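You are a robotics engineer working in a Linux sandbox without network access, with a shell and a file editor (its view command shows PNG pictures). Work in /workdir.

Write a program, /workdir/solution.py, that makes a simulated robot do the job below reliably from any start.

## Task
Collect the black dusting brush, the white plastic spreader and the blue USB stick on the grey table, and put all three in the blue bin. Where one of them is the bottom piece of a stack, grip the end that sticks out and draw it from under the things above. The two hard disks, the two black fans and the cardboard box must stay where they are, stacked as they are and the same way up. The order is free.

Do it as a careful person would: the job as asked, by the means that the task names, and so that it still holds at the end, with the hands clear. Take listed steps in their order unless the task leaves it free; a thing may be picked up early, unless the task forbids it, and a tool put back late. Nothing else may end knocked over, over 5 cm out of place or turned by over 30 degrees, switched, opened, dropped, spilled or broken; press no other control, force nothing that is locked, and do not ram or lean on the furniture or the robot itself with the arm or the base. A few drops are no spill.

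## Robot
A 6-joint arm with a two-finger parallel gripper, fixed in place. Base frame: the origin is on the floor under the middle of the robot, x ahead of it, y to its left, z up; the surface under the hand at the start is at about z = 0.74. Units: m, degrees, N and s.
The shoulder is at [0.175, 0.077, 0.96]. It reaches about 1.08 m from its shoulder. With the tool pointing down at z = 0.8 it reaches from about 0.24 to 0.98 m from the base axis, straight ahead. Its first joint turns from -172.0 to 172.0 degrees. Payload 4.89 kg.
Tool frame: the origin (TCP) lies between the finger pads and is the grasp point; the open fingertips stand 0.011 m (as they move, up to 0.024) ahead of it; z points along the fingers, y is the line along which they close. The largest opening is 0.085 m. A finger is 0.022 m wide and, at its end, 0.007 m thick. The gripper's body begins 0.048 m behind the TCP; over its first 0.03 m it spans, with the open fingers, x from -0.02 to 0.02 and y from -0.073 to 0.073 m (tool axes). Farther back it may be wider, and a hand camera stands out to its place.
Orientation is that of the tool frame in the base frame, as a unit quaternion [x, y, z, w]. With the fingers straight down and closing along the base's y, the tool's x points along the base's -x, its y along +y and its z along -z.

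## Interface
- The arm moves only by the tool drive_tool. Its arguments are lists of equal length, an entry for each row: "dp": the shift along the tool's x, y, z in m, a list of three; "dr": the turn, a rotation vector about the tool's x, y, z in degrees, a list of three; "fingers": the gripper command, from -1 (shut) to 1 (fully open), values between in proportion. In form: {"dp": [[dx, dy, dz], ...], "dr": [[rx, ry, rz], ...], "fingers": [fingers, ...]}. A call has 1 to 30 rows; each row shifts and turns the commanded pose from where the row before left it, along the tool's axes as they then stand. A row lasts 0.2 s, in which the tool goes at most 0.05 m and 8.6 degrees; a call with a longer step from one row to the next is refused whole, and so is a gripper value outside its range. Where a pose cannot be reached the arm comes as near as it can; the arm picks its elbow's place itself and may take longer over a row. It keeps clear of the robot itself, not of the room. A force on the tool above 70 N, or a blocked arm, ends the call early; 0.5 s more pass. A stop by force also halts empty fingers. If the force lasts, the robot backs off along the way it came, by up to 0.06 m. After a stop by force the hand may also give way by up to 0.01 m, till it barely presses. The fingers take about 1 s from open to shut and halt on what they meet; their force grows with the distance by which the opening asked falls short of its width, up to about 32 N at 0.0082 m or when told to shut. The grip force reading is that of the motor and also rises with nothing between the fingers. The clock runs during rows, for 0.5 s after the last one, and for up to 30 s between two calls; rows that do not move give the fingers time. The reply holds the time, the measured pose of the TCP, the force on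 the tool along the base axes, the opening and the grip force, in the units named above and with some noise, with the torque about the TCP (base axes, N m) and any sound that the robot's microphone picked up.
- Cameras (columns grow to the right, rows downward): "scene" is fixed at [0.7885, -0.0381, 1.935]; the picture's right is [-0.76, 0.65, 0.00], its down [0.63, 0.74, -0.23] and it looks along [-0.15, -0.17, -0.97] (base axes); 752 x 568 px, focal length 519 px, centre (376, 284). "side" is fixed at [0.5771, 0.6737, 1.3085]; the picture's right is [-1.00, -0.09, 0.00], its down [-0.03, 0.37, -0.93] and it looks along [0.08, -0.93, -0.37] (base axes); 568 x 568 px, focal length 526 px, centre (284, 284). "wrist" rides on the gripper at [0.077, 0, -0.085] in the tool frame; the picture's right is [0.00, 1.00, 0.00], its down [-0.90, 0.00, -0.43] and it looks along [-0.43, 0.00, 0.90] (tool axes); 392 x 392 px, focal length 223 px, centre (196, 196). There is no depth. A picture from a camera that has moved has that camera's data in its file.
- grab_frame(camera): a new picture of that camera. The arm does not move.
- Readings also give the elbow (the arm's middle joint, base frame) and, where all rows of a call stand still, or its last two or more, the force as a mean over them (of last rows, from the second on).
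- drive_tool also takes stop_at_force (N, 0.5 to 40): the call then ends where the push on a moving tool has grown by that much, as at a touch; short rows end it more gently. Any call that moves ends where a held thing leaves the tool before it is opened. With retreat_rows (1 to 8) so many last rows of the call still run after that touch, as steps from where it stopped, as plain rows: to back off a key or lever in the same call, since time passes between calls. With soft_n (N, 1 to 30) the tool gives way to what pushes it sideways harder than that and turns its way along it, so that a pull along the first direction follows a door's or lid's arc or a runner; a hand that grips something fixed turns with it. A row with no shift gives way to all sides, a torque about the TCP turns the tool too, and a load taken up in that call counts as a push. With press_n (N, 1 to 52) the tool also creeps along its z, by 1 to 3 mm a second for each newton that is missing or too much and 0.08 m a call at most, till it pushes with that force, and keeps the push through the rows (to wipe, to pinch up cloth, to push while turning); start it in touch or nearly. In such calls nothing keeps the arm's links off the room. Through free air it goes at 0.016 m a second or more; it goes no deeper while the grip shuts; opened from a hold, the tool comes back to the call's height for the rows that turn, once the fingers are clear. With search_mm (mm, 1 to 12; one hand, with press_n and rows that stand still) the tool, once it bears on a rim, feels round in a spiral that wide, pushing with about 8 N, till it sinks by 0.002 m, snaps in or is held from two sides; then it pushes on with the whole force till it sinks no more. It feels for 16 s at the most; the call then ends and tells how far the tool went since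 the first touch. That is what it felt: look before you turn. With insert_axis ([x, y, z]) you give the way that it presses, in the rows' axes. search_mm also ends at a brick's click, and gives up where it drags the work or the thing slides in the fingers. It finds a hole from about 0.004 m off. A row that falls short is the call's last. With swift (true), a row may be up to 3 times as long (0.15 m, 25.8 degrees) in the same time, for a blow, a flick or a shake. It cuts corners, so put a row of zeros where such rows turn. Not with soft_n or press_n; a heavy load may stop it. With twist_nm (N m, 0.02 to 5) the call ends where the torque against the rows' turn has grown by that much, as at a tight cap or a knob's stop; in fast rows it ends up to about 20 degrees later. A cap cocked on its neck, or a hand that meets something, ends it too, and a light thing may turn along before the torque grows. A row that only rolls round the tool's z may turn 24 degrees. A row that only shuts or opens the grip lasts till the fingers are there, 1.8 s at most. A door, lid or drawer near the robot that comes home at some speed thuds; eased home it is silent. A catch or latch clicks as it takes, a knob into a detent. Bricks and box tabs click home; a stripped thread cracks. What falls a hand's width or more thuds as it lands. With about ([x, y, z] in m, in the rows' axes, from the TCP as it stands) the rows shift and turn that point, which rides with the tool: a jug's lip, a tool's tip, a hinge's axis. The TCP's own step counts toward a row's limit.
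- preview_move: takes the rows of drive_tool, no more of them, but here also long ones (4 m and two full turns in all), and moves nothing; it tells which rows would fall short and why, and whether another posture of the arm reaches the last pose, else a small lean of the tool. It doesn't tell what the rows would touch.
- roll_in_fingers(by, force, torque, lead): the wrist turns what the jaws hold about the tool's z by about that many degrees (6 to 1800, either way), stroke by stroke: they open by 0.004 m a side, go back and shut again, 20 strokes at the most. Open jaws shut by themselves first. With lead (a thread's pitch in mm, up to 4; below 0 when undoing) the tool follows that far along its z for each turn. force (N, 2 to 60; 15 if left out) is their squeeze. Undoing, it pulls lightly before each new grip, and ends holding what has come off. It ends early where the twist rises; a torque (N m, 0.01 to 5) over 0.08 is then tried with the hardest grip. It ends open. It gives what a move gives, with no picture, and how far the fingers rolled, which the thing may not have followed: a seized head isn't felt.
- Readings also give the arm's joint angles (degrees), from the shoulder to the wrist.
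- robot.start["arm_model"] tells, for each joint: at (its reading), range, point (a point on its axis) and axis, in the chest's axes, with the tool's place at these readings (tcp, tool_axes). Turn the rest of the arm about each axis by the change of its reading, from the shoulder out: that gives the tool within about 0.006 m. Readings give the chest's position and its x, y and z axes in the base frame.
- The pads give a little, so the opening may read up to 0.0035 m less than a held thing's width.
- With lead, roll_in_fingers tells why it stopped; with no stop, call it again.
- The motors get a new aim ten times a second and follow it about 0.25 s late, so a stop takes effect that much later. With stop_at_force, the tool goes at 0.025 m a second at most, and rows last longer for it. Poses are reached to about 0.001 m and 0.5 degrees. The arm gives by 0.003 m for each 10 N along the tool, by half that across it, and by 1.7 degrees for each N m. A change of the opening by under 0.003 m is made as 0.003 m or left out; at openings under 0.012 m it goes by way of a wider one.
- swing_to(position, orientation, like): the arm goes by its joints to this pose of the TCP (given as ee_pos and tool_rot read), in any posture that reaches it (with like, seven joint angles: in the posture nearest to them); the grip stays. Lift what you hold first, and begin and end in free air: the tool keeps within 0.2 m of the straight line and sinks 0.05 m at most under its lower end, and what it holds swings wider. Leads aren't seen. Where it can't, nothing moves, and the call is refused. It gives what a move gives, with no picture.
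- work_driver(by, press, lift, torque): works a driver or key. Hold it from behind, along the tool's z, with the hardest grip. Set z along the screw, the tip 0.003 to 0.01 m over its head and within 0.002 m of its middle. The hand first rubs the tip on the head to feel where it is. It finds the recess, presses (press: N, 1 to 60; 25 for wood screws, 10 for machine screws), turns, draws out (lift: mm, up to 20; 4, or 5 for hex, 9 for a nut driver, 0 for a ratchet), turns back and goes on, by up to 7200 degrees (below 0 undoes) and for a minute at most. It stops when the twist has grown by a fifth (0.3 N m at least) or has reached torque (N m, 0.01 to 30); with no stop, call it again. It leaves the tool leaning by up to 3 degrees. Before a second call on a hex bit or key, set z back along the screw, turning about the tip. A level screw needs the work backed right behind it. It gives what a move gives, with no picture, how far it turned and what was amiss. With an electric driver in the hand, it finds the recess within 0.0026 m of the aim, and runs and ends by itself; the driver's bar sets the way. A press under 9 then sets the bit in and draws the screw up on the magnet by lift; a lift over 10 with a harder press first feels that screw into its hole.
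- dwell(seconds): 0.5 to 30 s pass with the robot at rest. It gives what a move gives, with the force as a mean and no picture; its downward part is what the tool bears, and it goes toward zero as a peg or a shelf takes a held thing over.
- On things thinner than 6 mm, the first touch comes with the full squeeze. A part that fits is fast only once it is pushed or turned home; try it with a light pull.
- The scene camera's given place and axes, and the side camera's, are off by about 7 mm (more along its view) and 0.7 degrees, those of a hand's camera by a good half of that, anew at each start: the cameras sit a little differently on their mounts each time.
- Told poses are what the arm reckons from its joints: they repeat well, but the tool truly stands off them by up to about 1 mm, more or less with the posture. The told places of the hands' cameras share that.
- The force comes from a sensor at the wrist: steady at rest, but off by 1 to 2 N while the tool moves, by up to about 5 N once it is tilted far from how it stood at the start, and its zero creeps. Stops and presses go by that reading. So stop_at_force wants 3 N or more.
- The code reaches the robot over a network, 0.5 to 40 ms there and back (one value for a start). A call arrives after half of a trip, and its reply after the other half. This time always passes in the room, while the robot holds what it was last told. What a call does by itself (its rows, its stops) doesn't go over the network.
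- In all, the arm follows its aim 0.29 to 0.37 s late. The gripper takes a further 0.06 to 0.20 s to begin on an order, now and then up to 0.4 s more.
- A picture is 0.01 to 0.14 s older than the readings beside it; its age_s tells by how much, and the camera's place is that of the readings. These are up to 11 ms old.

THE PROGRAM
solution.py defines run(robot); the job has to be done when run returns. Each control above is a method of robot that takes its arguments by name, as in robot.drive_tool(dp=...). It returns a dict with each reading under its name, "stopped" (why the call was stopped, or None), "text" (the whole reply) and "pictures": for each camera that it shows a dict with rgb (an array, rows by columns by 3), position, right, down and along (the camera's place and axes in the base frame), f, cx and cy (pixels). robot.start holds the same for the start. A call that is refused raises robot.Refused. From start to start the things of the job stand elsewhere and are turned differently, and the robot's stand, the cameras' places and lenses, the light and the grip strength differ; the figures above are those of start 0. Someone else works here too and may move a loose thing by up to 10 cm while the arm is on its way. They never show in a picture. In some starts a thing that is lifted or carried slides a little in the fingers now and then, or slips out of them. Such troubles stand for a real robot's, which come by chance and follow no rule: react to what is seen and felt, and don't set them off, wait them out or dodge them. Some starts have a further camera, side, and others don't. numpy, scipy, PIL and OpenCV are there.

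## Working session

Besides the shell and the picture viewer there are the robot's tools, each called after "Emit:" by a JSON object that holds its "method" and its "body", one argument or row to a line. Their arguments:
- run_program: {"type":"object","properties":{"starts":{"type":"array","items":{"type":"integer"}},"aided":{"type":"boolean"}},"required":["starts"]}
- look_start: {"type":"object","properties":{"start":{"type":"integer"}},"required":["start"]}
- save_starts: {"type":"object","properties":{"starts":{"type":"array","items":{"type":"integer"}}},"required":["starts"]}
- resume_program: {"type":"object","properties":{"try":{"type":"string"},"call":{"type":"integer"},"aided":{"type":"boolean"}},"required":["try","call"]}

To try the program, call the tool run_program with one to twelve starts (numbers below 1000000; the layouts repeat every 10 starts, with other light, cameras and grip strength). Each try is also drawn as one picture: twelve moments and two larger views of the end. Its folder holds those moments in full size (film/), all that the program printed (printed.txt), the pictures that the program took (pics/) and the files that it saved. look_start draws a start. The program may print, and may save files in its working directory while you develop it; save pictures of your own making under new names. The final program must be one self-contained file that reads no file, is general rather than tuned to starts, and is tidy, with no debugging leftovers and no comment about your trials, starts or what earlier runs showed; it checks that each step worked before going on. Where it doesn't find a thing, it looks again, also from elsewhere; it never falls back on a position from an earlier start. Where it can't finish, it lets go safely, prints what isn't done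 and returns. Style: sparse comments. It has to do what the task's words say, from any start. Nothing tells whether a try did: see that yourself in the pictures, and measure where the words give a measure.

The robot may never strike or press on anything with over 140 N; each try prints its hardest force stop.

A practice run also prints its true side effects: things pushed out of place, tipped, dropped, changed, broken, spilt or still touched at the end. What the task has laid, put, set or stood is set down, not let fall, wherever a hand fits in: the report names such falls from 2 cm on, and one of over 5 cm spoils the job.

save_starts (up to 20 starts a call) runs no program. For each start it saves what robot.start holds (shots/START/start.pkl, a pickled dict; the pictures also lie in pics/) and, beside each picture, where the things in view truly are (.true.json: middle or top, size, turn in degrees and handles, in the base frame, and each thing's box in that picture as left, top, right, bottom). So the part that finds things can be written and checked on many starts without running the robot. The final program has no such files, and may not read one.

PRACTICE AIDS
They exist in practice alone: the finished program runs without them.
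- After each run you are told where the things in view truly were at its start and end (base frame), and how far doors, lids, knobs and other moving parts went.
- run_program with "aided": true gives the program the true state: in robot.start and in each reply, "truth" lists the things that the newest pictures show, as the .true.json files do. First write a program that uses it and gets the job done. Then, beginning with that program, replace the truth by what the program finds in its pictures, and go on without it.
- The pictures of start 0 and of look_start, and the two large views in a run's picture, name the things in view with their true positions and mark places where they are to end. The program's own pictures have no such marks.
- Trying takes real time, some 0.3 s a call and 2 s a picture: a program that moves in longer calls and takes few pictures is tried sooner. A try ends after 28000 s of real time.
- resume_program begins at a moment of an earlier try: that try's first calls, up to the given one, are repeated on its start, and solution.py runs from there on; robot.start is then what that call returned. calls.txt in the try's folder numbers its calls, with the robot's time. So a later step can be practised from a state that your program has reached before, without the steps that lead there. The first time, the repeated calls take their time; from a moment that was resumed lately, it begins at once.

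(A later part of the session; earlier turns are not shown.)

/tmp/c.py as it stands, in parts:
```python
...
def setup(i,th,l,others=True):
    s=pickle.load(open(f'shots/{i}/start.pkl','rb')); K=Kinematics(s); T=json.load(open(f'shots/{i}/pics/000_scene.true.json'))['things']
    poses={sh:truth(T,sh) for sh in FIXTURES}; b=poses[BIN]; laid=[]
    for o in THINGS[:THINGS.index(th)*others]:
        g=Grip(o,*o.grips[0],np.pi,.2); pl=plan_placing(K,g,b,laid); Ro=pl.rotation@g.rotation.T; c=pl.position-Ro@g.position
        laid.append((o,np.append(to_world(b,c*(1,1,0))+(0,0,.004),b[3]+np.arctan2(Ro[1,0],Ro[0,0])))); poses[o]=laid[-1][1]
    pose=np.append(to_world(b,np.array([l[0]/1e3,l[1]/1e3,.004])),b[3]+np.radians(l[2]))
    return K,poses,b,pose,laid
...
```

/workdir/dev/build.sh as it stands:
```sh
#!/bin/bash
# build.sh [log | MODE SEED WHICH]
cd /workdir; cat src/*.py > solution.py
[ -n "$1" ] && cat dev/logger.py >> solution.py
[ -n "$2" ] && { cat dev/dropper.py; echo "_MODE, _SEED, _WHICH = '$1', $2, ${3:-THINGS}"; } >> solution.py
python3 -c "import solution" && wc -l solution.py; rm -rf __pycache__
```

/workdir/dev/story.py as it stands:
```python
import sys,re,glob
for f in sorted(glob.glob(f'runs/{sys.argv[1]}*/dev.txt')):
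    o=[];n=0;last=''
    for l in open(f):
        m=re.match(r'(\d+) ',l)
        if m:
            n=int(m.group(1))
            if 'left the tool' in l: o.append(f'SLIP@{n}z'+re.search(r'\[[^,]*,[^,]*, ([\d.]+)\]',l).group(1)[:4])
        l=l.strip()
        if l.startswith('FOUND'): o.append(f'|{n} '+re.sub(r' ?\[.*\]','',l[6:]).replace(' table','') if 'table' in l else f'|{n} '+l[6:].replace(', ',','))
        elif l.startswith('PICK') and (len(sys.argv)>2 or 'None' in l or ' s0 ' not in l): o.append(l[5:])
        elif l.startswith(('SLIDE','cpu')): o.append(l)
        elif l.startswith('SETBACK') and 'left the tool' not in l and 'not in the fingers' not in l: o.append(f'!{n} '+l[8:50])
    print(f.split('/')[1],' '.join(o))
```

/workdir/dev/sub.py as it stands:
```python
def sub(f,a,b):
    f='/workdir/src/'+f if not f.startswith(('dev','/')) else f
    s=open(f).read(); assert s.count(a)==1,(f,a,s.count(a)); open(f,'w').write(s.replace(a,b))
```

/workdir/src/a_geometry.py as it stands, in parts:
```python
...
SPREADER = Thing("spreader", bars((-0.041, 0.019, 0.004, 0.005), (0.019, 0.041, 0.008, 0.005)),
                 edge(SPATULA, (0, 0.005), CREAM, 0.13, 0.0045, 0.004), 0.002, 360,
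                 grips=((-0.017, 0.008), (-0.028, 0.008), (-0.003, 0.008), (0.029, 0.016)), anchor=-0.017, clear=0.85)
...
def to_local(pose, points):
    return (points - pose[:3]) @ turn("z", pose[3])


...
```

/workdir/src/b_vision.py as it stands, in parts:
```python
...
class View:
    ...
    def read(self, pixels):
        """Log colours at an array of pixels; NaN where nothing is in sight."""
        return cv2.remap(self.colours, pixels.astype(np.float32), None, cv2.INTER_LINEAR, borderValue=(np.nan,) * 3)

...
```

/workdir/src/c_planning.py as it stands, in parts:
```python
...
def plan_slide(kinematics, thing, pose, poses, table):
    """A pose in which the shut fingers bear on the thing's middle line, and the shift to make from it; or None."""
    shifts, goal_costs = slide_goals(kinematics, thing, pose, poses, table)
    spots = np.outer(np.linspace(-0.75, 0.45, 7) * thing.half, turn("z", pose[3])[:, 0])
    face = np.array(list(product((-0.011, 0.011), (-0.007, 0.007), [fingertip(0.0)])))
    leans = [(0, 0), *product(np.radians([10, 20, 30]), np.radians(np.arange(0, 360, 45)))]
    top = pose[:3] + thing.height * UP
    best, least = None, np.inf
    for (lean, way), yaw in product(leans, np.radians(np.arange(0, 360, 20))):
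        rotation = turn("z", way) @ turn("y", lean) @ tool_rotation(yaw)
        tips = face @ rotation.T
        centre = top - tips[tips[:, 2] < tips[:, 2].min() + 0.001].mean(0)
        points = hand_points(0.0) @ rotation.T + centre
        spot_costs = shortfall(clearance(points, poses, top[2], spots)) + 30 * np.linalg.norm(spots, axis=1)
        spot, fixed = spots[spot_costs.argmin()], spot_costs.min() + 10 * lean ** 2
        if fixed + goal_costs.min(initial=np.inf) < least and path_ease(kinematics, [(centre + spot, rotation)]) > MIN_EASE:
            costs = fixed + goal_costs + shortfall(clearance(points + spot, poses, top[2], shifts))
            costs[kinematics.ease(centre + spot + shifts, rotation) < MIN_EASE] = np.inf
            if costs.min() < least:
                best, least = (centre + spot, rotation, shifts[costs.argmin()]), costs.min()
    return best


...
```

Emit:
{"method": "run_program", "body": {
  "starts": [20,21,22,23,24,25,26,27,28,29],
  "aided": true
}}

```text
start 20: the program ran to its end; ended at 304 s after 125 calls; force stops 0; side effects: none; picture: runs/015_start20/film.png
truly, at the start (base frame, m): dusting brush middle [0.692, -0.467, 0.744], turned -135.0 degrees; blue spares bin middle [0.955, -0.114, 0.802], turned -87.0 degrees; paste spreader middle [0.53, -0.29, 0.743], turned -135.0 degrees; usb stick middle [0.403, -0.559, 0.744], turned -135.0 degrees; white-tagged hard disk middle [0.601, -0.559, 0.779], turned -135.0 degrees; yellow-tagged hard disk middle [0.601, -0.558, 0.753], turned -135.0 degrees; large case fan middle [0.474, -0.346, 0.753], turned -135.0 degrees; small case fan middle [0.474, -0.347, 0.776], turned -135.0 degrees; boxed dvd drive middle [0.318, -0.643, 0.767], turned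 -135.0 degrees; small fan rotor middle [0.474, -0.347, 0.777], turned to 0.0 degrees (shut 0.0, open 360.0); large fan rotor middle [0.474, -0.346, 0.754], turned to 0.0 degrees (shut 0.0, open 360.0)
truly, at the end (base frame, m): dusting brush middle [0.935, -0.114, 0.755], turned -141.0 degrees; blue spares bin middle [0.955, -0.114, 0.802], turned -87.0 degrees; paste spreader middle [1.012, -0.117, 0.746], turned -131.0 degrees; usb stick middle [0.972, -0.098, 0.748], turned -132.0 degrees; white-tagged hard disk middle [0.601, -0.559, 0.779], turned -135.0 degrees; yellow-tagged hard disk middle [0.601, -0.558, 0.753], turned -135.0 degrees; large case fan middle [0.473, -0.346, 0.752], turned -135.0 degrees; small case fan middle [0.471, -0.348, 0.775], turned -135.0 degrees; boxed dvd drive middle [0.318, -0.643, 0.767], turned -135.0 degrees; computer mouse middle [0.601, -0.106, 0.759], turned -135.0 degrees
truly, parts that move: small fan rotor turns from 0 (shut) to 360 (open) degrees: 0 at the start, 0 to 0 on the way, 0 at the end; large fan rotor turns from 0 (shut) to 360 (open) degrees: 0 at the start, 0 to 0.1 on the way, 0.1 at the end
USB stick: it is not in the fingers
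spreader: it is not in the fingers
spreader: the hand has no room to take it
dusting brush: it is not in the fingers
Done: all three lie in the bin.

start 21: the program ran to its end; ended at 221 s after 99 calls; force stops 0; side effects: none; picture: runs/015_start21/film.png
truly, at the start (base frame, m): dusting brush middle [0.763, -0.467, 0.744], turned -135.0 degrees; blue spares bin middle [1.011, -0.114, 0.802], turned 34.0 degrees; paste spreader middle [0.601, -0.29, 0.743], turned -135.0 degrees; usb stick middle [0.474, -0.559, 0.744], turned -135.0 degrees; white-tagged hard disk middle [0.672, -0.559, 0.779], turned -135.0 degrees; yellow-tagged hard disk middle [0.671, -0.558, 0.753], turned -135.0 degrees; large case fan middle [0.544, -0.346, 0.753], turned -135.0 degrees; small case fan middle [0.544, -0.347, 0.776], turned -135.0 degrees; boxed dvd drive middle [0.389, -0.643, 0.767], turned -135.0 degrees; computer mouse middle [0.672, -0.106, 0.759], turned -135.0 degrees
truly, at the end (base frame, m): dusting brush middle [1.029, -0.136, 0.754], turned -83.0 degrees; blue spares bin middle [1.009, -0.115, 0.802], turned 34.0 degrees; paste spreader middle [1.02, -0.134, 0.746], turned -169.0 degrees; usb stick middle [1.015, -0.093, 0.748], turned -165.0 degrees; white-tagged hard disk middle [0.672, -0.559, 0.779], turned -135.0 degrees; yellow-tagged hard disk middle [0.671, -0.558, 0.753], turned -135.0 degrees; large case fan middle [0.544, -0.348, 0.752], turned -136.0 degrees; small case fan middle [0.543, -0.349, 0.775], turned -136.0 degrees; boxed dvd drive middle [0.389, -0.643, 0.767], turned -135.0 degrees; computer mouse middle [0.672, -0.106, 0.759], turned -135.0 degrees
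truly, parts that move: small fan rotor turns from 0 (shut) to 360 (open) degrees: 0 at the start, 0 to 0 on the way, 0 at the end; large fan rotor turns from 0 (shut) to 360 (open) degrees: 0 at the start, 0 to 0 on the way, 0 at the end
spreader: it is not in the fingers
dusting brush: it is not in the fingers
Done: all three lie in the bin.

start 22: the program ran to its end; ended at 209 s after 83 calls; force stops 0; side effects: none; picture: runs/015_start22/film.png
truly, at the start (base frame, m): dusting brush middle [0.692, -0.397, 0.744], turned -135.0 degrees; blue spares bin middle [0.969, -0.132, 0.802], turned -51.0 degrees; paste spreader middle [0.53, -0.22, 0.743], turned -135.0 degrees; usb stick middle [0.403, -0.488, 0.744], turned -135.0 degrees; white-tagged hard disk middle [0.601, -0.488, 0.779], turned -135.0 degrees; yellow-tagged hard disk middle [0.601, -0.487, 0.753], turned -135.0 degrees; large case fan middle [0.474, -0.276, 0.753], turned -135.0 degrees; small case fan middle [0.474, -0.276, 0.776], turned -135.0 degrees; boxed dvd drive middle [0.318, -0.573, 0.767], turned -135.0 degrees; small fan rotor middle [0.474, -0.276, 0.777], turned to 0.0 degrees (shut 0.0, open 360.0); large fan rotor middle [0.474, -0.276, 0.754], turned to 0.0 degrees (shut 0.0, open 360.0)
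truly, at the end (base frame, m): dusting brush middle [0.979, -0.129, 0.756], turned 72.0 degrees; blue spares bin middle [0.969, -0.132, 0.802], turned -51.0 degrees; paste spreader middle [1.023, -0.113, 0.746], turned 78.0 degrees; usb stick middle [0.981, -0.153, 0.748], turned 118.0 degrees; white-tagged hard disk middle [0.601, -0.488, 0.779], turned -135.0 degrees; yellow-tagged hard disk middle [0.601, -0.487, 0.753], turned -135.0 degrees; large case fan middle [0.473, -0.276, 0.752], turned -135.0 degrees; small case fan middle [0.472, -0.277, 0.775], turned -135.0 degrees; boxed dvd drive middle [0.318, -0.573, 0.767], turned -135.0 degrees; computer mouse middle [0.601, -0.035, 0.759], turned -135.0 degrees
truly, parts that move: small fan rotor turns from 0 (shut) to 360 (open) degrees: 0 at the start, 0 to 0 on the way, 0 at the end; large fan rotor turns from 0 (shut) to 360 (open) degrees: 0 at the start, 0 to 0 on the way, -0 at the end
USB stick: it is no longer between the fingers
Done: all three lie in the bin.

start 23: the program ran to its end; ended at 175 s after 72 calls; force stops 0; side effects: none; picture: runs/015_start23/film.png
truly, at the start (base frame, m): dusting brush middle [0.763, -0.397, 0.744], turned -135.0 degrees; blue spares bin middle [0.929, 0.03, 0.802], turned -94.0 degrees; paste spreader middle [0.6, -0.22, 0.743], turned -135.0 degrees; usb stick middle [0.474, -0.488, 0.744], turned -135.0 degrees; white-tagged hard disk middle [0.672, -0.488, 0.779], turned -135.0 degrees; yellow-tagged hard disk middle [0.671, -0.488, 0.753], turned -135.0 degrees; large case fan middle [0.544, -0.276, 0.753], turned -135.0 degrees; small case fan middle [0.544, -0.276, 0.776], turned -135.0 degrees; boxed dvd drive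 middle [0.389, -0.573, 0.767], turned -135.0 degrees; computer mouse middle [0.672, -0.035, 0.759], turned -135.0 degrees; small fan rotor middle [0.544, -0.276, 0.777], turned to 0.0 degrees (shut 0.0, open 360.0)
truly, at the end (base frame, m): dusting brush middle [0.952, 0.03, 0.757], turned -37.0 degrees; blue spares bin middle [0.93, 0.031, 0.802], turned -94.0 degrees; paste spreader middle [0.888, 0.011, 0.746], turned 143.0 degrees; usb stick middle [0.952, 0.045, 0.748], turned -138.0 degrees; white-tagged hard disk middle [0.672, -0.488, 0.779], turned -135.0 degrees; yellow-tagged hard disk middle [0.671, -0.488, 0.753], turned -135.0 degrees; large case fan middle [0.544, -0.276, 0.752], turned -135.0 degrees; small case fan middle [0.543, -0.277, 0.775], turned -135.0 degrees; boxed dvd drive middle [0.389, -0.573, 0.767], turned -135.0 degrees; computer mouse middle [0.672, -0.035, 0.759], turned -135.0 degrees
truly, parts that move: small fan rotor turns from 0 (shut) to 360 (open) degrees: 0 at the start, 0 to 0 on the way, 0 at the end; large fan rotor turns from 0 (shut) to 360 (open) degrees: 0 at the start, 0 to 0.1 on the way, 0.1 at the end
Done: all three lie in the bin.

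start 24: the program ran to its end; ended at 157 s after 70 calls; force stops 0; side effects: none; picture: runs/015_start24/film.png
truly, at the start (base frame, m): dusting brush middle [0.728, -0.432, 0.744], turned -135.0 degrees; blue spares bin middle [0.967, 0.022, 0.802], turned 14.0 degrees; paste spreader middle [0.565, -0.255, 0.743], turned -135.0 degrees; usb stick middle [0.439, -0.523, 0.744], turned -135.0 degrees; white-tagged hard disk middle [0.637, -0.523, 0.779], turned -135.0 degrees; yellow-tagged hard disk middle [0.636, -0.523, 0.753], turned -135.0 degrees; large case fan middle [0.509, -0.311, 0.753], turned -135.0 degrees; small case fan middle [0.509, -0.311, 0.776], turned -135.0 degrees; boxed dvd drive middle [0.354, -0.608, 0.767], turned -135.0 degrees; computer mouse middle [0.636, -0.071, 0.759], turned -135.0 degrees
truly, at the end (base frame, m): dusting brush middle [0.97, 0.016, 0.756], turned -109.0 degrees; blue spares bin middle [0.966, 0.022, 0.802], turned 14.0 degrees; paste spreader middle [0.995, -0.027, 0.746], turned -116.0 degrees; usb stick middle [0.99, 0.03, 0.748], turned -161.0 degrees; white-tagged hard disk middle [0.637, -0.523, 0.779], turned -135.0 degrees; yellow-tagged hard disk middle [0.636, -0.523, 0.753], turned -135.0 degrees; large case fan middle [0.508, -0.311, 0.752], turned -134.0 degrees; small case fan middle [0.507, -0.312, 0.775], turned -134.0 degrees; boxed dvd drive middle [0.354, -0.608, 0.767], turned -135.0 degrees; computer mouse middle [0.636, -0.071, 0.759], turned -135.0 degrees
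truly, parts that move: small fan rotor turns from 0 (shut) to 360 (open) degrees: 0 at the start, 0 to 0 on the way, 0 at the end; large fan rotor turns from 0 (shut) to 360 (open) degrees: 0 at the start, 0 to 0.1 on the way, 0.1 at the end
Done: all three lie in the bin.

start 25: the program ran to its end; ended at 215 s after 83 calls; force stops 0; side effects: none; picture: runs/015_start25/film.png
truly, at the start (base frame, m): dusting brush middle [0.728, -0.432, 0.744], turned -135.0 degrees; blue spares bin middle [0.914, -0.016, 0.802], turned -172.0 degrees; paste spreader middle [0.565, -0.255, 0.743], turned -135.0 degrees; usb stick middle [0.438, -0.523, 0.744], turned -135.0 degrees; white-tagged hard disk middle [0.637, -0.523, 0.779], turned -135.0 degrees; yellow-tagged hard disk middle [0.636, -0.523, 0.753], turned -135.0 degrees; large case fan middle [0.509, -0.311, 0.753], turned -135.0 degrees; small case fan middle [0.509, -0.311, 0.776], turned -135.0 degrees; boxed dvd drive middle [0.354, -0.608, 0.767], turned -135.0 degrees
truly, at the end (base frame, m): dusting brush middle [0.916, -0.005, 0.755], turned 130.0 degrees; blue spares bin middle [0.914, -0.016, 0.802], turned -172.0 degrees; paste spreader middle [0.932, 0.036, 0.746], turned 133.0 degrees; usb stick middle [0.93, -0.035, 0.748], turned 143.0 degrees; white-tagged hard disk middle [0.637, -0.523, 0.779], turned -135.0 degrees; yellow-tagged hard disk middle [0.636, -0.523, 0.753], turned -135.0 degrees; large case fan middle [0.509, -0.311, 0.752], turned -135.0 degrees; small case fan middle [0.508, -0.312, 0.775], turned -135.0 degrees; boxed dvd drive middle [0.354, -0.608, 0.767], turned -135.0 degrees; computer mouse middle [0.636, -0.071, 0.759], turned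 -135.0 degrees
truly, parts that move: small fan rotor turns from 0 (shut) to 360 (open) degrees: 0 at the start, 0 to 0 on the way, 0 at the end; large fan rotor turns from 0 (shut) to 360 (open) degrees: 0 at the start, 0 to 0.1 on the way, 0.1 at the end
USB stick: it is no longer between the fingers
Done: all three lie in the bin.

start 26: the program ran to its end; ended at 168 s after 72 calls; force stops 0; side effects: none; picture: runs/015_start26/film.png
truly, at the start (base frame, m): dusting brush middle [0.728, -0.432, 0.744], turned -135.0 degrees; blue spares bin middle [0.902, 0.062, 0.802], turned -119.0 degrees; paste spreader middle [0.565, -0.255, 0.743], turned -135.0 degrees; usb stick middle [0.438, -0.523, 0.744], turned -135.0 degrees; white-tagged hard disk middle [0.637, -0.523, 0.779], turned -135.0 degrees; yellow-tagged hard disk middle [0.636, -0.523, 0.753], turned -135.0 degrees; large case fan middle [0.509, -0.311, 0.753], turned -135.0 degrees; small case fan middle [0.509, -0.311, 0.776], turned -135.0 degrees; boxed dvd drive middle [0.354, -0.608, 0.767], turned -135.0 degrees
truly, at the end (base frame, m): dusting brush middle [0.925, 0.055, 0.757], turned -61.0 degrees; blue spares bin middle [0.904, 0.063, 0.802], turned -119.0 degrees; paste spreader middle [0.848, 0.069, 0.746], turned 116.0 degrees; usb stick middle [0.927, 0.068, 0.748], turned -159.0 degrees; white-tagged hard disk middle [0.637, -0.523, 0.779], turned -135.0 degrees; yellow-tagged hard disk middle [0.636, -0.523, 0.753], turned -135.0 degrees; large case fan middle [0.508, -0.313, 0.752], turned -135.0 degrees; small case fan middle [0.507, -0.314, 0.775], turned -136.0 degrees; boxed dvd drive middle [0.354, -0.608, 0.767], turned -135.0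 degrees; computer mouse middle [0.636, -0.071, 0.759], turned -135.0 degrees
truly, parts that move: small fan rotor turns from 0 (shut) to 360 (open) degrees: 0 at the start, 0 to 0 on the way, -0 at the end; large fan rotor turns from 0 (shut) to 360 (open) degrees: 0 at the start, -0.1 to 0 on the way, -0.1 at the end
Done: all three lie in the bin.

start 27: the program ran to its end; ended at 184 s after 74 calls; force stops 0; side effects: none; picture: runs/015_start27/film.png
truly, at the start (base frame, m): dusting brush middle [0.763, -0.397, 0.744], turned -135.0 degrees; blue spares bin middle [1.023, -0.124, 0.802], turned -50.0 degrees; paste spreader middle [0.601, -0.22, 0.743], turned -135.0 degrees; usb stick middle [0.474, -0.488, 0.744], turned -135.0 degrees; white-tagged hard disk middle [0.672, -0.488, 0.779], turned -135.0 degrees; yellow-tagged hard disk middle [0.671, -0.487, 0.753], turned -135.0 degrees; large case fan middle [0.544, -0.276, 0.753], turned -135.0 degrees; small case fan middle [0.544, -0.276, 0.776], turned -135.0 degrees; boxed dvd drive middle [0.389, -0.573, 0.767], turned -135.0 degrees; small fan rotor middle [0.544, -0.276, 0.777], turned to 0.0 degrees (shut 0.0, open 360.0)
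truly, at the end (base frame, m): dusting brush middle [1.035, -0.119, 0.756], turned 69.0 degrees; blue spares bin middle [1.023, -0.123, 0.802], turned -50.0 degrees; paste spreader middle [0.997, -0.175, 0.746], turned -174.0 degrees; usb stick middle [1.033, -0.137, 0.748], turned 139.0 degrees; white-tagged hard disk middle [0.672, -0.488, 0.779], turned -135.0 degrees; yellow-tagged hard disk middle [0.671, -0.487, 0.753], turned -135.0 degrees; large case fan middle [0.543, -0.277, 0.752], turned -135.0 degrees; small case fan middle [0.542, -0.278, 0.775], turned -135.0 degrees; boxed dvd drive middle [0.389, -0.573, 0.767], turned -135.0 degrees; computer mouse middle [0.672, -0.035, 0.759], turned -135.0 degrees
truly, parts that move: small fan rotor turns from 0 (shut) to 360 (open) degrees: 0 at the start, 0 to 0 on the way, 0 at the end; large fan rotor turns from 0 (shut) to 360 (open) degrees: 0 at the start, -0.2 to 0 on the way, -0.2 at the end
Done: all three lie in the bin.

start 28: the program ran to its end; ended at 183 s after 74 calls; force stops 0; side effects: none; picture: runs/015_start28/film.png
truly, at the start (base frame, m): dusting brush middle [0.786, 0.304, 0.744], turned -45.0 degrees; blue spares bin middle [0.583, 0.685, 0.802], turned 113.0 degrees; paste spreader middle [0.609, 0.141, 0.743], turned -45.0 degrees; usb stick middle [0.877, 0.014, 0.744], turned -45.0 degrees; white-tagged hard disk middle [0.877, 0.213, 0.779], turned -45.0 degrees; yellow-tagged hard disk middle [0.876, 0.212, 0.753], turned -45.0 degrees; large case fan middle [0.665, 0.085, 0.753], turned -45.0 degrees; small case fan middle [0.665, 0.085, 0.776], turned -45.0 degrees; boxed dvd drive middle [0.962, -0.07, 0.767], turned -45.0 degrees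; small fan rotor middle [0.665, 0.085, 0.777], turned to 0.0 degrees (shut 0.0, open 360.0); large fan rotor middle [0.665, 0.085, 0.754], turned to 0.0 degrees (shut 0.0, open 360.0)
truly, at the end (base frame, m): dusting brush middle [0.563, 0.673, 0.755], turned 169.0 degrees; blue spares bin middle [0.583, 0.684, 0.802], turned 113.0 degrees; paste spreader middle [0.624, 0.724, 0.746], turned -12.0 degrees; usb stick middle [0.598, 0.667, 0.748], turned 132.0 degrees; white-tagged hard disk middle [0.877, 0.213, 0.779], turned -45.0 degrees; yellow-tagged hard disk middle [0.876, 0.212, 0.753], turned -45.0 degrees; large case fan middle [0.667, 0.084, 0.752], turned -46.0 degrees; small case fan middle [0.667, 0.083, 0.775], turned -46.0 degrees; boxed dvd drive middle [0.962, -0.07, 0.767], turned -45.0 degrees; computer mouse middle [0.424, 0.212, 0.759], turned -45.0 degrees; small fan rotor middle [0.667, 0.083, 0.776], turned to 0.0 degrees (shut 0.0, open 360.0); large fan rotor middle [0.667, 0.084, 0.753], turned to -0.5 degrees (shut 0.0, open 360.0)
truly, parts that move: small fan rotor turns from 0 (shut) to 360 (open) degrees: 0 at the start, 0 to 0 on the way, 0 at the end; large fan rotor turns from 0 (shut) to 360 (open) degrees: 0 at the start, -0.5 to 0 on the way, -0.5 at the end
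Done: all three lie in the bin.

start 29: the program ran to its end; ended at 170 s after 77 calls; force stops 0; side effects: none; picture: runs/015_start29/film.png
truly, at the start (base frame, m): dusting brush middle [0.692, -0.467, 0.744], turned -135.0 degrees; blue spares bin middle [0.871, -0.313, 0.802], turned 174.0 degrees; paste spreader middle [0.53, -0.29, 0.743], turned -135.0 degrees; usb stick middle [0.403, -0.559, 0.744], turned -135.0 degrees; white-tagged hard disk middle [0.601, -0.559, 0.779], turned -135.0 degrees; yellow-tagged hard disk middle [0.601, -0.558, 0.753], turned -135.0 degrees; large case fan middle [0.474, -0.346, 0.753], turned -135.0 degrees; small case fan middle [0.474, -0.347, 0.776], turned -135.0 degrees; boxed dvd drive middle [0.318, -0.643, 0.767], turned -135.0 degrees; small fan rotor middle [0.474, -0.347, 0.777], turned to 0.0 degrees (shut 0.0, open 360.0); large fan rotor middle [0.474, -0.346, 0.754], turned to 0.0 degrees (shut 0.0, open 360.0)
truly, at the end (base frame, m): dusting brush middle [0.875, -0.286, 0.752], turned -129.0 degrees; blue spares bin middle [0.87, -0.313, 0.802], turned 174.0 degrees; paste spreader middle [0.881, -0.366, 0.746], turned -136.0 degrees; usb stick middle [0.896, -0.314, 0.748], turned 179.0 degrees; white-tagged hard disk middle [0.601, -0.559, 0.779], turned -135.0 degrees; yellow-tagged hard disk middle [0.601, -0.558, 0.753], turned -135.0 degrees; large case fan middle [0.473, -0.349, 0.752], turned -136.0 degrees; small case fan middle [0.472, -0.349, 0.775], turned -136.0 degrees; boxed dvd drive middle [0.318, -0.643, 0.767], turned -135.0 degrees; computer mouse middle [0.601, -0.106, 0.759], turned -135.0 degrees; small fan rotor middle [0.472, -0.349, 0.776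], turned to 0.0 degrees (shut 0.0, open 360.0); large fan rotor middle [0.473, -0.349, 0.753], turned to 0.1 degrees (shut 0.0, open 360.0)
truly, parts that move: small fan rotor turns from 0 (shut) to 360 (open) degrees: 0 at the start, 0 to 0 on the way, 0 at the end; large fan rotor turns from 0 (shut) to 360 (open) degrees: 0 at the start, 0 to 0.1 on the way, 0.1 at the end
USB stick: it is no longer between the fingers
Done: all three lie in the bin.
```

```bash
cd /workdir && python3 dev/story.py 015 p | cut -c1-900
```

```text
015_start20 |5 USB -0.009 h180 p16 s0 o0.04 d0.014 c0.6 SLIP@16z0.93 |19 USB -0.009 h180 p16 s0 o0.04 d0.000 c0.6 |37 USB BIN [-14,-14] 45 laid |39 spr -0.017 h180 p8 s0 o0.03 d0.040 c0.3 SLIP@52z0.93 |55 spr BIN [88,11] -98 None SLIDE False !55 the hand has no room to take it |57 spr BIN [87,11] -98 None SLIDE True |67 spr BIN [39,14] -97 -0.017 h180 p16 s0 o0.03 d0.000 c0.6 |88 spr BIN [-53,6] 46 laid |90 dus -0.028 h180 p24 s0 o0.043 d0.020 c1.4 SLIP@100z0.86 |104 dus -0.028 h180 p24 s0 o0.043 d0.000 c1.4 |122 dus BIN [20,0] 35 laid cpu 30
015_start21 |5 USB -0.009 h180 p16 s0 o0.04 d0.014 c0.6 |24 USB BIN [-10,19] -115 laid |26 spr -0.017 h180 p16 s0 o0.03 d0.040 c1.2 SLIP@37z0.87 |41 spr -0.017 h180 p16 s12 o0.035 d0.000 c1.7 |59 spr BIN [23,-2] -112 laid |61 dus -0.028 h0 p8 s0 o0.043 d0.018 c0.2 SLIP@73z0.93 |78 dus -0.028 h0 p8 s0 o0.043 d0.000 c0.2 |96 dus BIN [28,8] -28 laid cpu 25
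015_start22 |5 USB -0.009 h180 p16 s0 o0.04 d0.014 c0.6 !9 it is no longer between the fingers |15 USB -0.009 h180 p16 s0 o0.04 d0.006 c0.6 |35 USB BIN [4,22] -98 laid |37 spr -0.017 h180 p8 s0 o0.03 d0.042 c0.3 |58 spr BIN [-51,18] -140 laid |60 dus -0.028 h180 p8 s0 o0.043 d0.018 c0.2 |80 dus BIN [-6,7] -146 laid cpu 16
015_start23 |5 USB -0.009 h180 p16 s0 o0.04 d0.014 c0.6 |24 USB BIN [-19,-15] 43 laid |26 spr -0.017 h180 p8 s0 o0.03 d0.042 c0.3 |47 spr BIN [43,22] -34 laid |49 dus -0.028 h180 p8 s0 o0.043 d0.022 c0.2 |69 dus BIN [-19,-2] 147 laid cpu 14
015_start24 |5 USB -0.009 h180 p16 s0 o0.04 d0.014 c0.6 |24 USB BIN [-3,22] -82 laid |26 spr -0.017 h180 p8 s0 o0.03 d0.040 c0.3 |46 spr BIN [55,16] -39 laid |48 dus -0.028 h180 p8 s0 o0.043 d0.018 c0.2 |67 dus BIN [6,4] -34 laid cpu 15
015_start25 |5 USB -0.009 h180 p16 s0 o0.04 d0.014 c0.6 !9 it is no longer between the fingers |13 USB -0.009 h180 p16 s0 o0.04 d0.000 c0.6 |33 USB BIN [-12,-16] 49 laid |35 spr -0.017 h180 p8 s0 o0.03 d0.040 c0.3 |57 spr BIN [52,-24] 35 laid |59 dus -0.028 h180 p8 s0 o0.043 d0.022 c0.2 |80 dus BIN [8,-8] 34 laid cpu 20
015_start26 |5 USB -0.009 h180 p16 s0 o0.04 d0.014 c0.6 |24 USB BIN [-14,-12] 47 laid |26 spr -0.017 h180 p8 s0 o0.03 d0.040 c0.3 |48 spr BIN [54,23] -35 laid |50 dus -0.028 h180 p8 s0 o0.043 d0.024 c0.2 |69 dus BIN [-18,-4] 148 laid cpu 14
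015_start27 |5 USB -0.009 h180 p16 s0 o0.04 d0.014 c0.6 |26 USB BIN [8,17] -101 laid |28 spr -0.017 h180 p16 s0 o0.03 d0.040 c1.2 |49 spr BIN [53,24] -34 laid |51 dus -0.028 h0 p8 s0 o0.043 d0.020 c0.2 |71 dus BIN [-12,8] -149 laid cpu 17
015_start28 |5 USB -0.009 h180 p16 s0 o0.04 d0.014 c0.6 |25 USB BIN [6,-20] 109 laid |27 spr -0.017 h180 p8 s0 o0.03 d0.042 c0.3 |47 spr BIN [53,21] -35 laid |49 dus -0.028 h180 p8 s0 o0.043 d0.018 c0.2 |69 dus BIN [-20,-8] 146 laid cpu 14
015_start29 |5 USB -0.009 h0 p16 s0 o0.04 d0.014 c0.6 !9 it is no longer between the fingers |13 USB -0.009 h180 p16 s0 o0.04 d0.000 c0.6 |31 USB BIN [3,-23] 99 laid |33 spr -0.017 h180 p8 s0 o0.03 d0.040 c0.3 |53 spr BIN [-52,-16] 140 laid |55 dus -0.028 h180 p24 s0 o0.043 d0.020 c1.4 |74 dus BIN [30,-3] 147 laid cpu 14
```

View /workdir/runs/015_start20/film.png

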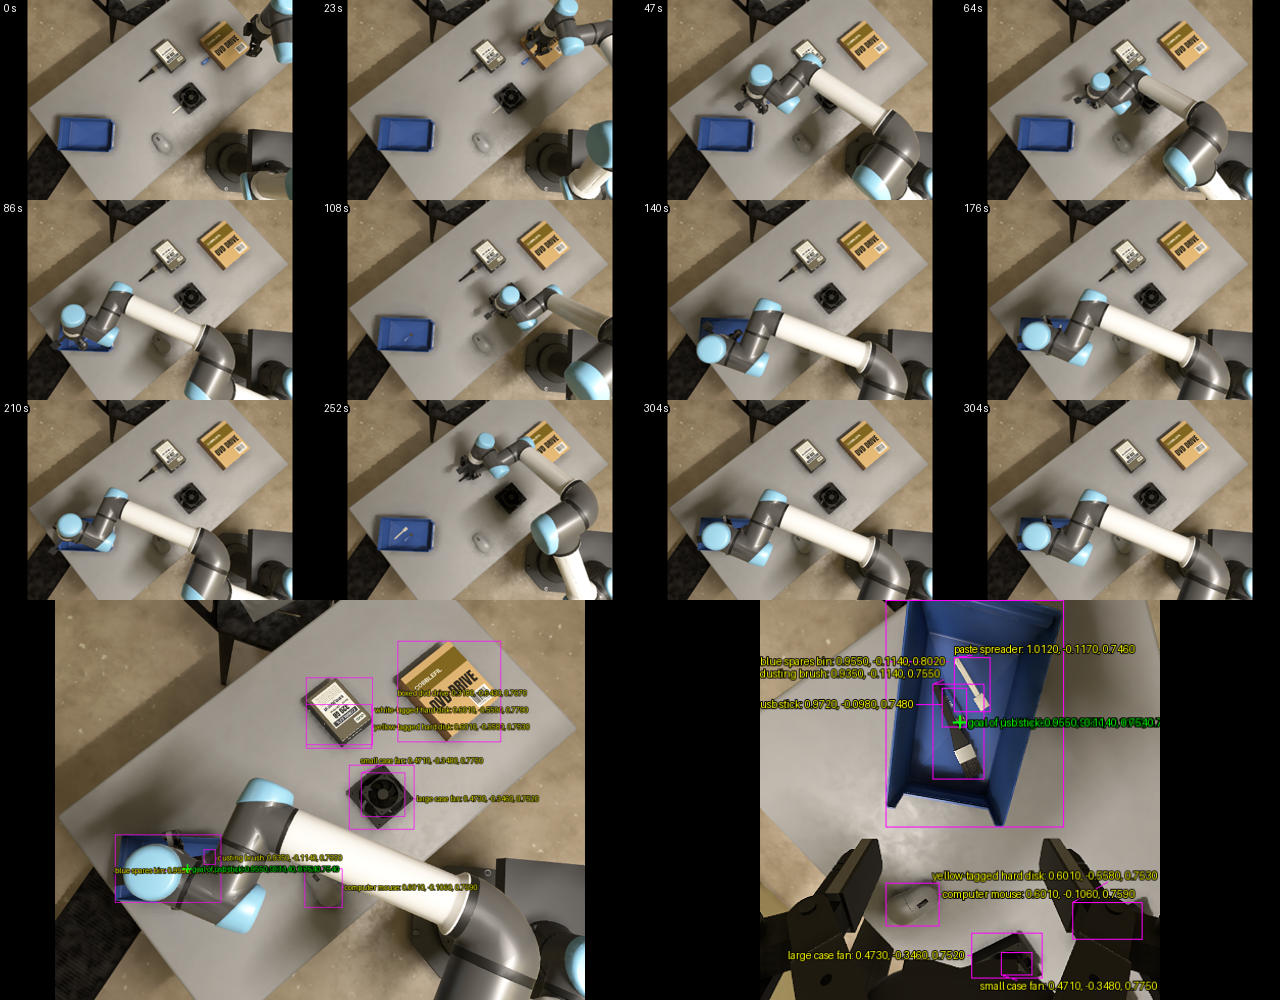

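```bash
cd /workdir && python3 - <<'E'
exec(open('dev/sub.py').read())
sub('c_planning.py','leans = [(0, 0), *product(np.radians([10, 20, 30]), np.radians(np.arange(0, 360, 45)))]','leans = [(0, 0), *product(np.radians([10, 20, 30, 38]), np.radians(np.arange(0, 360, 30)))]')
E
cat > /tmp/d.py <<'E'
exec(open('/tmp/c.py').read().split("if __name__")[0])
for i,l in ((0,(88,11,-98)),(0,(95,0,90)),(3,(95,0,90)),(4,(90,20,70)),(5,(-90,0,90)),(9,(90,-20,100)),(1,(0,55,0)),(7,(88,11,-98))):
    K,poses,b,pose,laid=setup(i,SPREADER,l); t=time.time()
    s=plan_slide(K,SPREADER,pose,poses,np.array([*b[:2],.74,0]))
    print(i,l,s and (np.round(to_local(b,pose[:3]+s[2])[:2]*1e3),round(np.degrees(np.arccos(-s[1][2,2])))),round(time.time()-t,1))
E
python3 /tmp/d.py; dev/build.sh rim 1
```

```text
0 (88, 11, -98) (array([40., 11.]), 10) 4.6
0 (95, 0, 90) None 4.7
3 (95, 0, 90) None 4.8
4 (90, 20, 70) (array([54., 20.]), 20) 4.4
5 (-90, 0, 90) None 3.8
9 (90, -20, 100) (array([ 42., -20.]), 38) 3.3
1 (0, 55, 0) None 2.3
7 (88, 11, -98) None 2.6
1323 solution.py
```

Emit:
{"method": "run_program", "body": {
  "starts": [30,32,33,35,36,38],
  "aided": true
}}

```text
start 30: the program ran to its end; ended at 380 s after 159 calls; force stops 0; side effects: none; picture: runs/016_start30/film.png
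truly, at the start (base frame, m): dusting brush middle [0.692, -0.467, 0.744], turned -135.0 degrees; blue spares bin middle [0.955, -0.114, 0.802], turned -87.0 degrees; paste spreader middle [0.53, -0.29, 0.743], turned -135.0 degrees; usb stick middle [0.403, -0.559, 0.744], turned -135.0 degrees; white-tagged hard disk middle [0.601, -0.559, 0.779], turned -135.0 degrees; yellow-tagged hard disk middle [0.601, -0.558, 0.753], turned -135.0 degrees; large case fan middle [0.474, -0.346, 0.753], turned -135.0 degrees; small case fan middle [0.474, -0.347, 0.776], turned -135.0 degrees; boxed dvd drive middle [0.318, -0.643, 0.767], turned -135.0 degrees; small fan rotor middle [0.474, -0.347, 0.777], turned to 0.0 degrees (shut 0.0, open 360.0); large fan rotor middle [0.474, -0.346, 0.754], turned to 0.0 degrees (shut 0.0, open 360.0)
truly, at the end (base frame, m): dusting brush middle [0.932, -0.124, 0.748], turned -28.0 degrees; blue spares bin middle [0.962, -0.119, 0.802], turned -86.0 degrees; paste spreader middle [1.041, -0.134, 0.746], turned -45.0 degrees; usb stick middle [0.996, -0.077, 0.748], turned 53.0 degrees; white-tagged hard disk middle [0.601, -0.559, 0.779], turned -135.0 degrees; yellow-tagged hard disk middle [0.601, -0.558, 0.753], turned -135.0 degrees; large case fan middle [0.473, -0.347, 0.752], turned -135.0 degrees; small case fan middle [0.472, -0.349, 0.775], turned -135.0 degrees; boxed dvd drive middle [0.318, -0.643, 0.767], turned -135.0 degrees; computer mouse middle [0.601, -0.106, 0.759], turned -135.0 degrees
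truly, parts that move: small fan rotor turns from 0 (shut) to 360 (open) degrees: 0 at the start, 0 to 0 on the way, 0 at the end; large fan rotor turns from 0 (shut) to 360 (open) degrees: 0 at the start, 0 to 0.1 on the way, 0 at the end
USB stick: it is not in the fingers
spreader: it is not in the fingers
spreader: the fingers did not come down beside it
dusting brush: it is not in the fingers
Done: all three lie in the bin.

start 32: the program ran to its end; ended at 392 s after 149 calls; force stops 0; side effects: dust brush was dropped, not set down; dusting brush was let fall 16 cm into its place; picture: runs/016_start32/film.png
truly, at the start (base frame, m): dusting brush middle [0.692, -0.397, 0.744], turned -135.0 degrees; blue spares bin middle [0.969, -0.132, 0.802], turned -51.0 degrees; paste spreader middle [0.53, -0.22, 0.743], turned -135.0 degrees; usb stick middle [0.403, -0.488, 0.744], turned -135.0 degrees; white-tagged hard disk middle [0.601, -0.488, 0.779], turned -135.0 degrees; yellow-tagged hard disk middle [0.601, -0.487, 0.753], turned -135.0 degrees; large case fan middle [0.474, -0.276, 0.753], turned -135.0 degrees; small case fan middle [0.474, -0.276, 0.776], turned -135.0 degrees; boxed dvd drive middle [0.318, -0.573, 0.767], turned -135.0 degrees; computer mouse middle [0.601, -0.035, 0.759], turned -135.0 degrees
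truly, at the end (base frame, m): dusting brush middle [0.98, -0.146, 0.749], turned 18.0 degrees; blue spares bin middle [1.005, -0.166, 0.802], turned -46.0 degrees; paste spreader middle [0.973, -0.191, 0.749], turned 52.0 degrees; usb stick middle [1.06, -0.168, 0.748], turned 130.0 degrees; white-tagged hard disk middle [0.601, -0.488, 0.779], turned -135.0 degrees; yellow-tagged hard disk middle [0.601, -0.487, 0.753], turned -135.0 degrees; large case fan middle [0.472, -0.277, 0.752], turned -135.0 degrees; small case fan middle [0.471, -0.278, 0.775], turned -135.0 degrees; boxed dvd drive middle [0.318, -0.573, 0.767], turned -135.0 degrees; computer mouse middle [0.601, -0.035, 0.759], turned -135.0 degrees
truly, parts that move: small fan rotor turns from 0 (shut) to 360 (open) degrees: 0 at the start, 0 to 0 on the way, 0 at the end; large fan rotor turns from 0 (shut) to 360 (open) degrees: 0 at the start, -0.2 to 0 on the way, -0.2 at the end
USB stick: it is not in the fingers
spreader: it is not in the fingers
dusting brush: it is not in the fingers
dusting brush: the hand met something on its way down
dusting brush: the hand has no room to take it
dusting brush: the hand has no room to take it
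Not done: the dusting brush has not been set down in the bin; the hand has no room to take it.

start 33: the program ran to its end; ended at 300 s after 130 calls; force stops 0; side effects: none; picture: runs/016_start33/film.png
truly, at the start (base frame, m): dusting brush middle [0.763, -0.397, 0.744], turned -135.0 degrees; blue spares bin middle [0.929, 0.03, 0.802], turned -94.0 degrees; paste spreader middle [0.601, -0.22, 0.743], turned -135.0 degrees; usb stick middle [0.474, -0.488, 0.744], turned -135.0 degrees; white-tagged hard disk middle [0.672, -0.488, 0.779], turned -135.0 degrees; yellow-tagged hard disk middle [0.671, -0.487, 0.753], turned -135.0 degrees; large case fan middle [0.544, -0.276, 0.753], turned -135.0 degrees; small case fan middle [0.544, -0.276, 0.776], turned -135.0 degrees; boxed dvd drive middle [0.389, -0.573, 0.767], turned -135.0 degrees; small fan rotor middle [0.544, -0.276, 0.777], turned to 0.0 degrees (shut 0.0, open 360.0); large fan rotor middle [0.544, -0.276, 0.754], turned to 0.0 degrees (shut 0.0, open 360.0)
truly, at the end (base frame, m): dusting brush middle [0.955, 0.022, 0.752], turned 32.0 degrees; blue spares bin middle [0.93, 0.029, 0.802], turned -93.0 degrees; paste spreader middle [0.89, 0.053, 0.746], turned -149.0 degrees; usb stick middle [0.959, 0.052, 0.748], turned -139.0 degrees; white-tagged hard disk middle [0.672, -0.488, 0.779], turned -135.0 degrees; yellow-tagged hard disk middle [0.671, -0.487, 0.753], turned -135.0 degrees; large case fan middle [0.544, -0.276, 0.752], turned -135.0 degrees; small case fan middle [0.544, -0.277, 0.775], turned -135.0 degrees; boxed dvd drive middle [0.389, -0.573, 0.767], turned -135.0 degrees; computer mouse middle [0.672, -0.035, 0.759], turned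 -135.0 degrees
truly, parts that move: small fan rotor turns from 0 (shut) to 360 (open) degrees: 0 at the start, 0 to 0 on the way, 0 at the end; large fan rotor turns from 0 (shut) to 360 (open) degrees: 0 at the start, 0 to 0.1 on the way, 0.1 at the end
USB stick: it is no longer between the fingers
USB stick: it is not in the fingers
spreader: it is not in the fingers
dusting brush: it is not in the fingers
Done: all three lie in the bin.

start 35: the program ran to its end; ended at 345 s after 143 calls; force stops 0; side effects: none; picture: runs/016_start35/film.png
truly, at the start (base frame, m): dusting brush middle [0.728, -0.432, 0.744], turned -135.0 degrees; blue spares bin middle [0.914, -0.016, 0.802], turned -172.0 degrees; paste spreader middle [0.565, -0.255, 0.743], turned -135.0 degrees; usb stick middle [0.439, -0.523, 0.744], turned -135.0 degrees; white-tagged hard disk middle [0.637, -0.523, 0.779], turned -135.0 degrees; yellow-tagged hard disk middle [0.636, -0.523, 0.753], turned -135.0 degrees; large case fan middle [0.509, -0.311, 0.753], turned -135.0 degrees; small case fan middle [0.509, -0.311, 0.776], turned -135.0 degrees; boxed dvd drive middle [0.354, -0.608, 0.767], turned -135.0 degrees; computer mouse middle [0.636, -0.071, 0.759], turned -135.0 degrees
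truly, at the end (base frame, m): dusting brush middle [0.924, -0.047, 0.748], turned 139.0 degrees; blue spares bin middle [0.914, -0.016, 0.802], turned -172.0 degrees; paste spreader middle [0.918, 0.041, 0.746], turned -126.0 degrees; usb stick middle [0.941, 0.01, 0.748], turned 48.0 degrees; white-tagged hard disk middle [0.637, -0.523, 0.779], turned -135.0 degrees; yellow-tagged hard disk middle [0.636, -0.523, 0.753], turned -135.0 degrees; large case fan middle [0.508, -0.312, 0.752], turned -135.0 degrees; small case fan middle [0.508, -0.312, 0.775], turned -135.0 degrees; boxed dvd drive middle [0.354, -0.608, 0.767], turned -135.0 degrees; computer mouse middle [0.636, -0.071, 0.759], turned -135.0 degrees
truly, parts that move: small fan rotor turns from 0 (shut) to 360 (open) degrees: 0 at the start, 0 to 0 on the way, 0 at the end; large fan rotor turns from 0 (shut) to 360 (open) degrees: 0 at the start, 0 to 0.1 on the way, 0.1 at the end
USB stick: it is not in the fingers
spreader: it is not in the fingers
spreader: it is not in the fingers
dusting brush: it is not in the fingers
Done: all three lie in the bin.

start 36: the program ran to its end; ended at 332 s after 140 calls; force stops 0; side effects: none; picture: runs/016_start36/film.png
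truly, at the start (base frame, m): dusting brush middle [0.728, -0.432, 0.744], turned -135.0 degrees; blue spares bin middle [0.902, 0.062, 0.802], turned -119.0 degrees; paste spreader middle [0.565, -0.255, 0.743], turned -135.0 degrees; usb stick middle [0.439, -0.523, 0.744], turned -135.0 degrees; white-tagged hard disk middle [0.637, -0.523, 0.779], turned -135.0 degrees; yellow-tagged hard disk middle [0.636, -0.523, 0.753], turned -135.0 degrees; large case fan middle [0.509, -0.311, 0.753], turned -135.0 degrees; small case fan middle [0.509, -0.311, 0.776], turned -135.0 degrees; boxed dvd drive middle [0.354, -0.608, 0.767], turned -135.0 degrees; small fan rotor middle [0.509, -0.311, 0.777], turned to 0.0 degrees (shut 0.0, open 360.0); computer mouse middle [0.636, -0.071, 0.759], turned -135.0 degrees; large fan rotor middle [0.509, -0.311, 0.754], turned to 0.0 degrees (shut 0.0, open 360.0)
truly, at the end (base frame, m): dusting brush middle [0.865, 0.048, 0.748], turned 144.0 degrees; blue spares bin middle [0.905, 0.063, 0.802], turned -119.0 degrees; paste spreader middle [0.863, 0.086, 0.746], turned 136.0 degrees; usb stick middle [0.929, 0.058, 0.748], turned -153.0 degrees; white-tagged hard disk middle [0.637, -0.523, 0.779], turned -135.0 degrees; yellow-tagged hard disk middle [0.636, -0.523, 0.753], turned -135.0 degrees; large case fan middle [0.509, -0.312, 0.752], turned -135.0 degrees; small case fan middle [0.507, -0.313, 0.775], turned -135.0 degrees; boxed dvd drive middle [0.354, -0.608, 0.767], turned -135.0 degrees; computer mouse middle [0.636, -0.071, 0.759], turned -135.0 degrees
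truly, parts that move: small fan rotor turns from 0 (shut) to 360 (open) degrees: 0 at the start, 0 to 0 on the way, 0 at the end; large fan rotor turns from 0 (shut) to 360 (open) degrees: 0 at the start, 0 to 0 on the way, -0 at the end
USB stick: it is not in the fingers
spreader: it is not in the fingers
dusting brush: it is not in the fingers
Done: all three lie in the bin.

start 38: the program ran to its end; ended at 323 s after 147 calls; force stops 0; side effects: none; picture: runs/016_start38/film.png
truly, at the start (base frame, m): dusting brush middle [0.786, 0.303, 0.744], turned -45.0 degrees; blue spares bin middle [0.583, 0.685, 0.802], turned 113.0 degrees; paste spreader middle [0.609, 0.141, 0.743], turned -45.0 degrees; usb stick middle [0.877, 0.014, 0.744], turned -45.0 degrees; white-tagged hard disk middle [0.877, 0.212, 0.779], turned -45.0 degrees; yellow-tagged hard disk middle [0.876, 0.212, 0.753], turned -45.0 degrees; large case fan middle [0.665, 0.085, 0.753], turned -45.0 degrees; small case fan middle [0.665, 0.085, 0.776], turned -45.0 degrees; boxed dvd drive middle [0.962, -0.071, 0.767], turned -45.0 degrees; computer mouse middle [0.424, 0.212, 0.759], turned -45.0 degrees
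truly, at the end (base frame, m): dusting brush middle [0.595, 0.695, 0.752], turned -12.0 degrees; blue spares bin middle [0.582, 0.686, 0.802], turned 113.0 degrees; paste spreader middle [0.63, 0.689, 0.746], turned 58.0 degrees; usb stick middle [0.535, 0.654, 0.748], turned 164.0 degrees; white-tagged hard disk middle [0.877, 0.212, 0.779], turned -45.0 degrees; yellow-tagged hard disk middle [0.876, 0.212, 0.753], turned -45.0 degrees; large case fan middle [0.665, 0.085, 0.752], turned -45.0 degrees; small case fan middle [0.665, 0.084, 0.775], turned -45.0 degrees; boxed dvd drive middle [0.962, -0.071, 0.767], turned -45.0 degrees; computer mouse middle [0.424, 0.212, 0.759], turned -45.0 degrees; small fan rotor middle [0.665, 0.084, 0.776], turned to 0.0 degrees (shut 0.0, open 360.0); large fan rotor middle [0.665, 0.085, 0.753], turned to 0.0 degrees (shut 0.0, open 360.0)
truly, parts that move: small fan rotor turns from 0 (shut) to 360 (open) degrees: 0 at the start, 0 to 0 on the way, 0 at the end; large fan rotor turns from 0 (shut) to 360 (open) degrees: 0 at the start, 0 to 0.1 on the way, 0 at the end
USB stick: it is not in the fingers
USB stick: it is not in the fingers
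spreader: it is not in the fingers
dusting brush: it is not in the fingers
dusting brush: it is not in the fingers
Done: all three lie in the bin.
```

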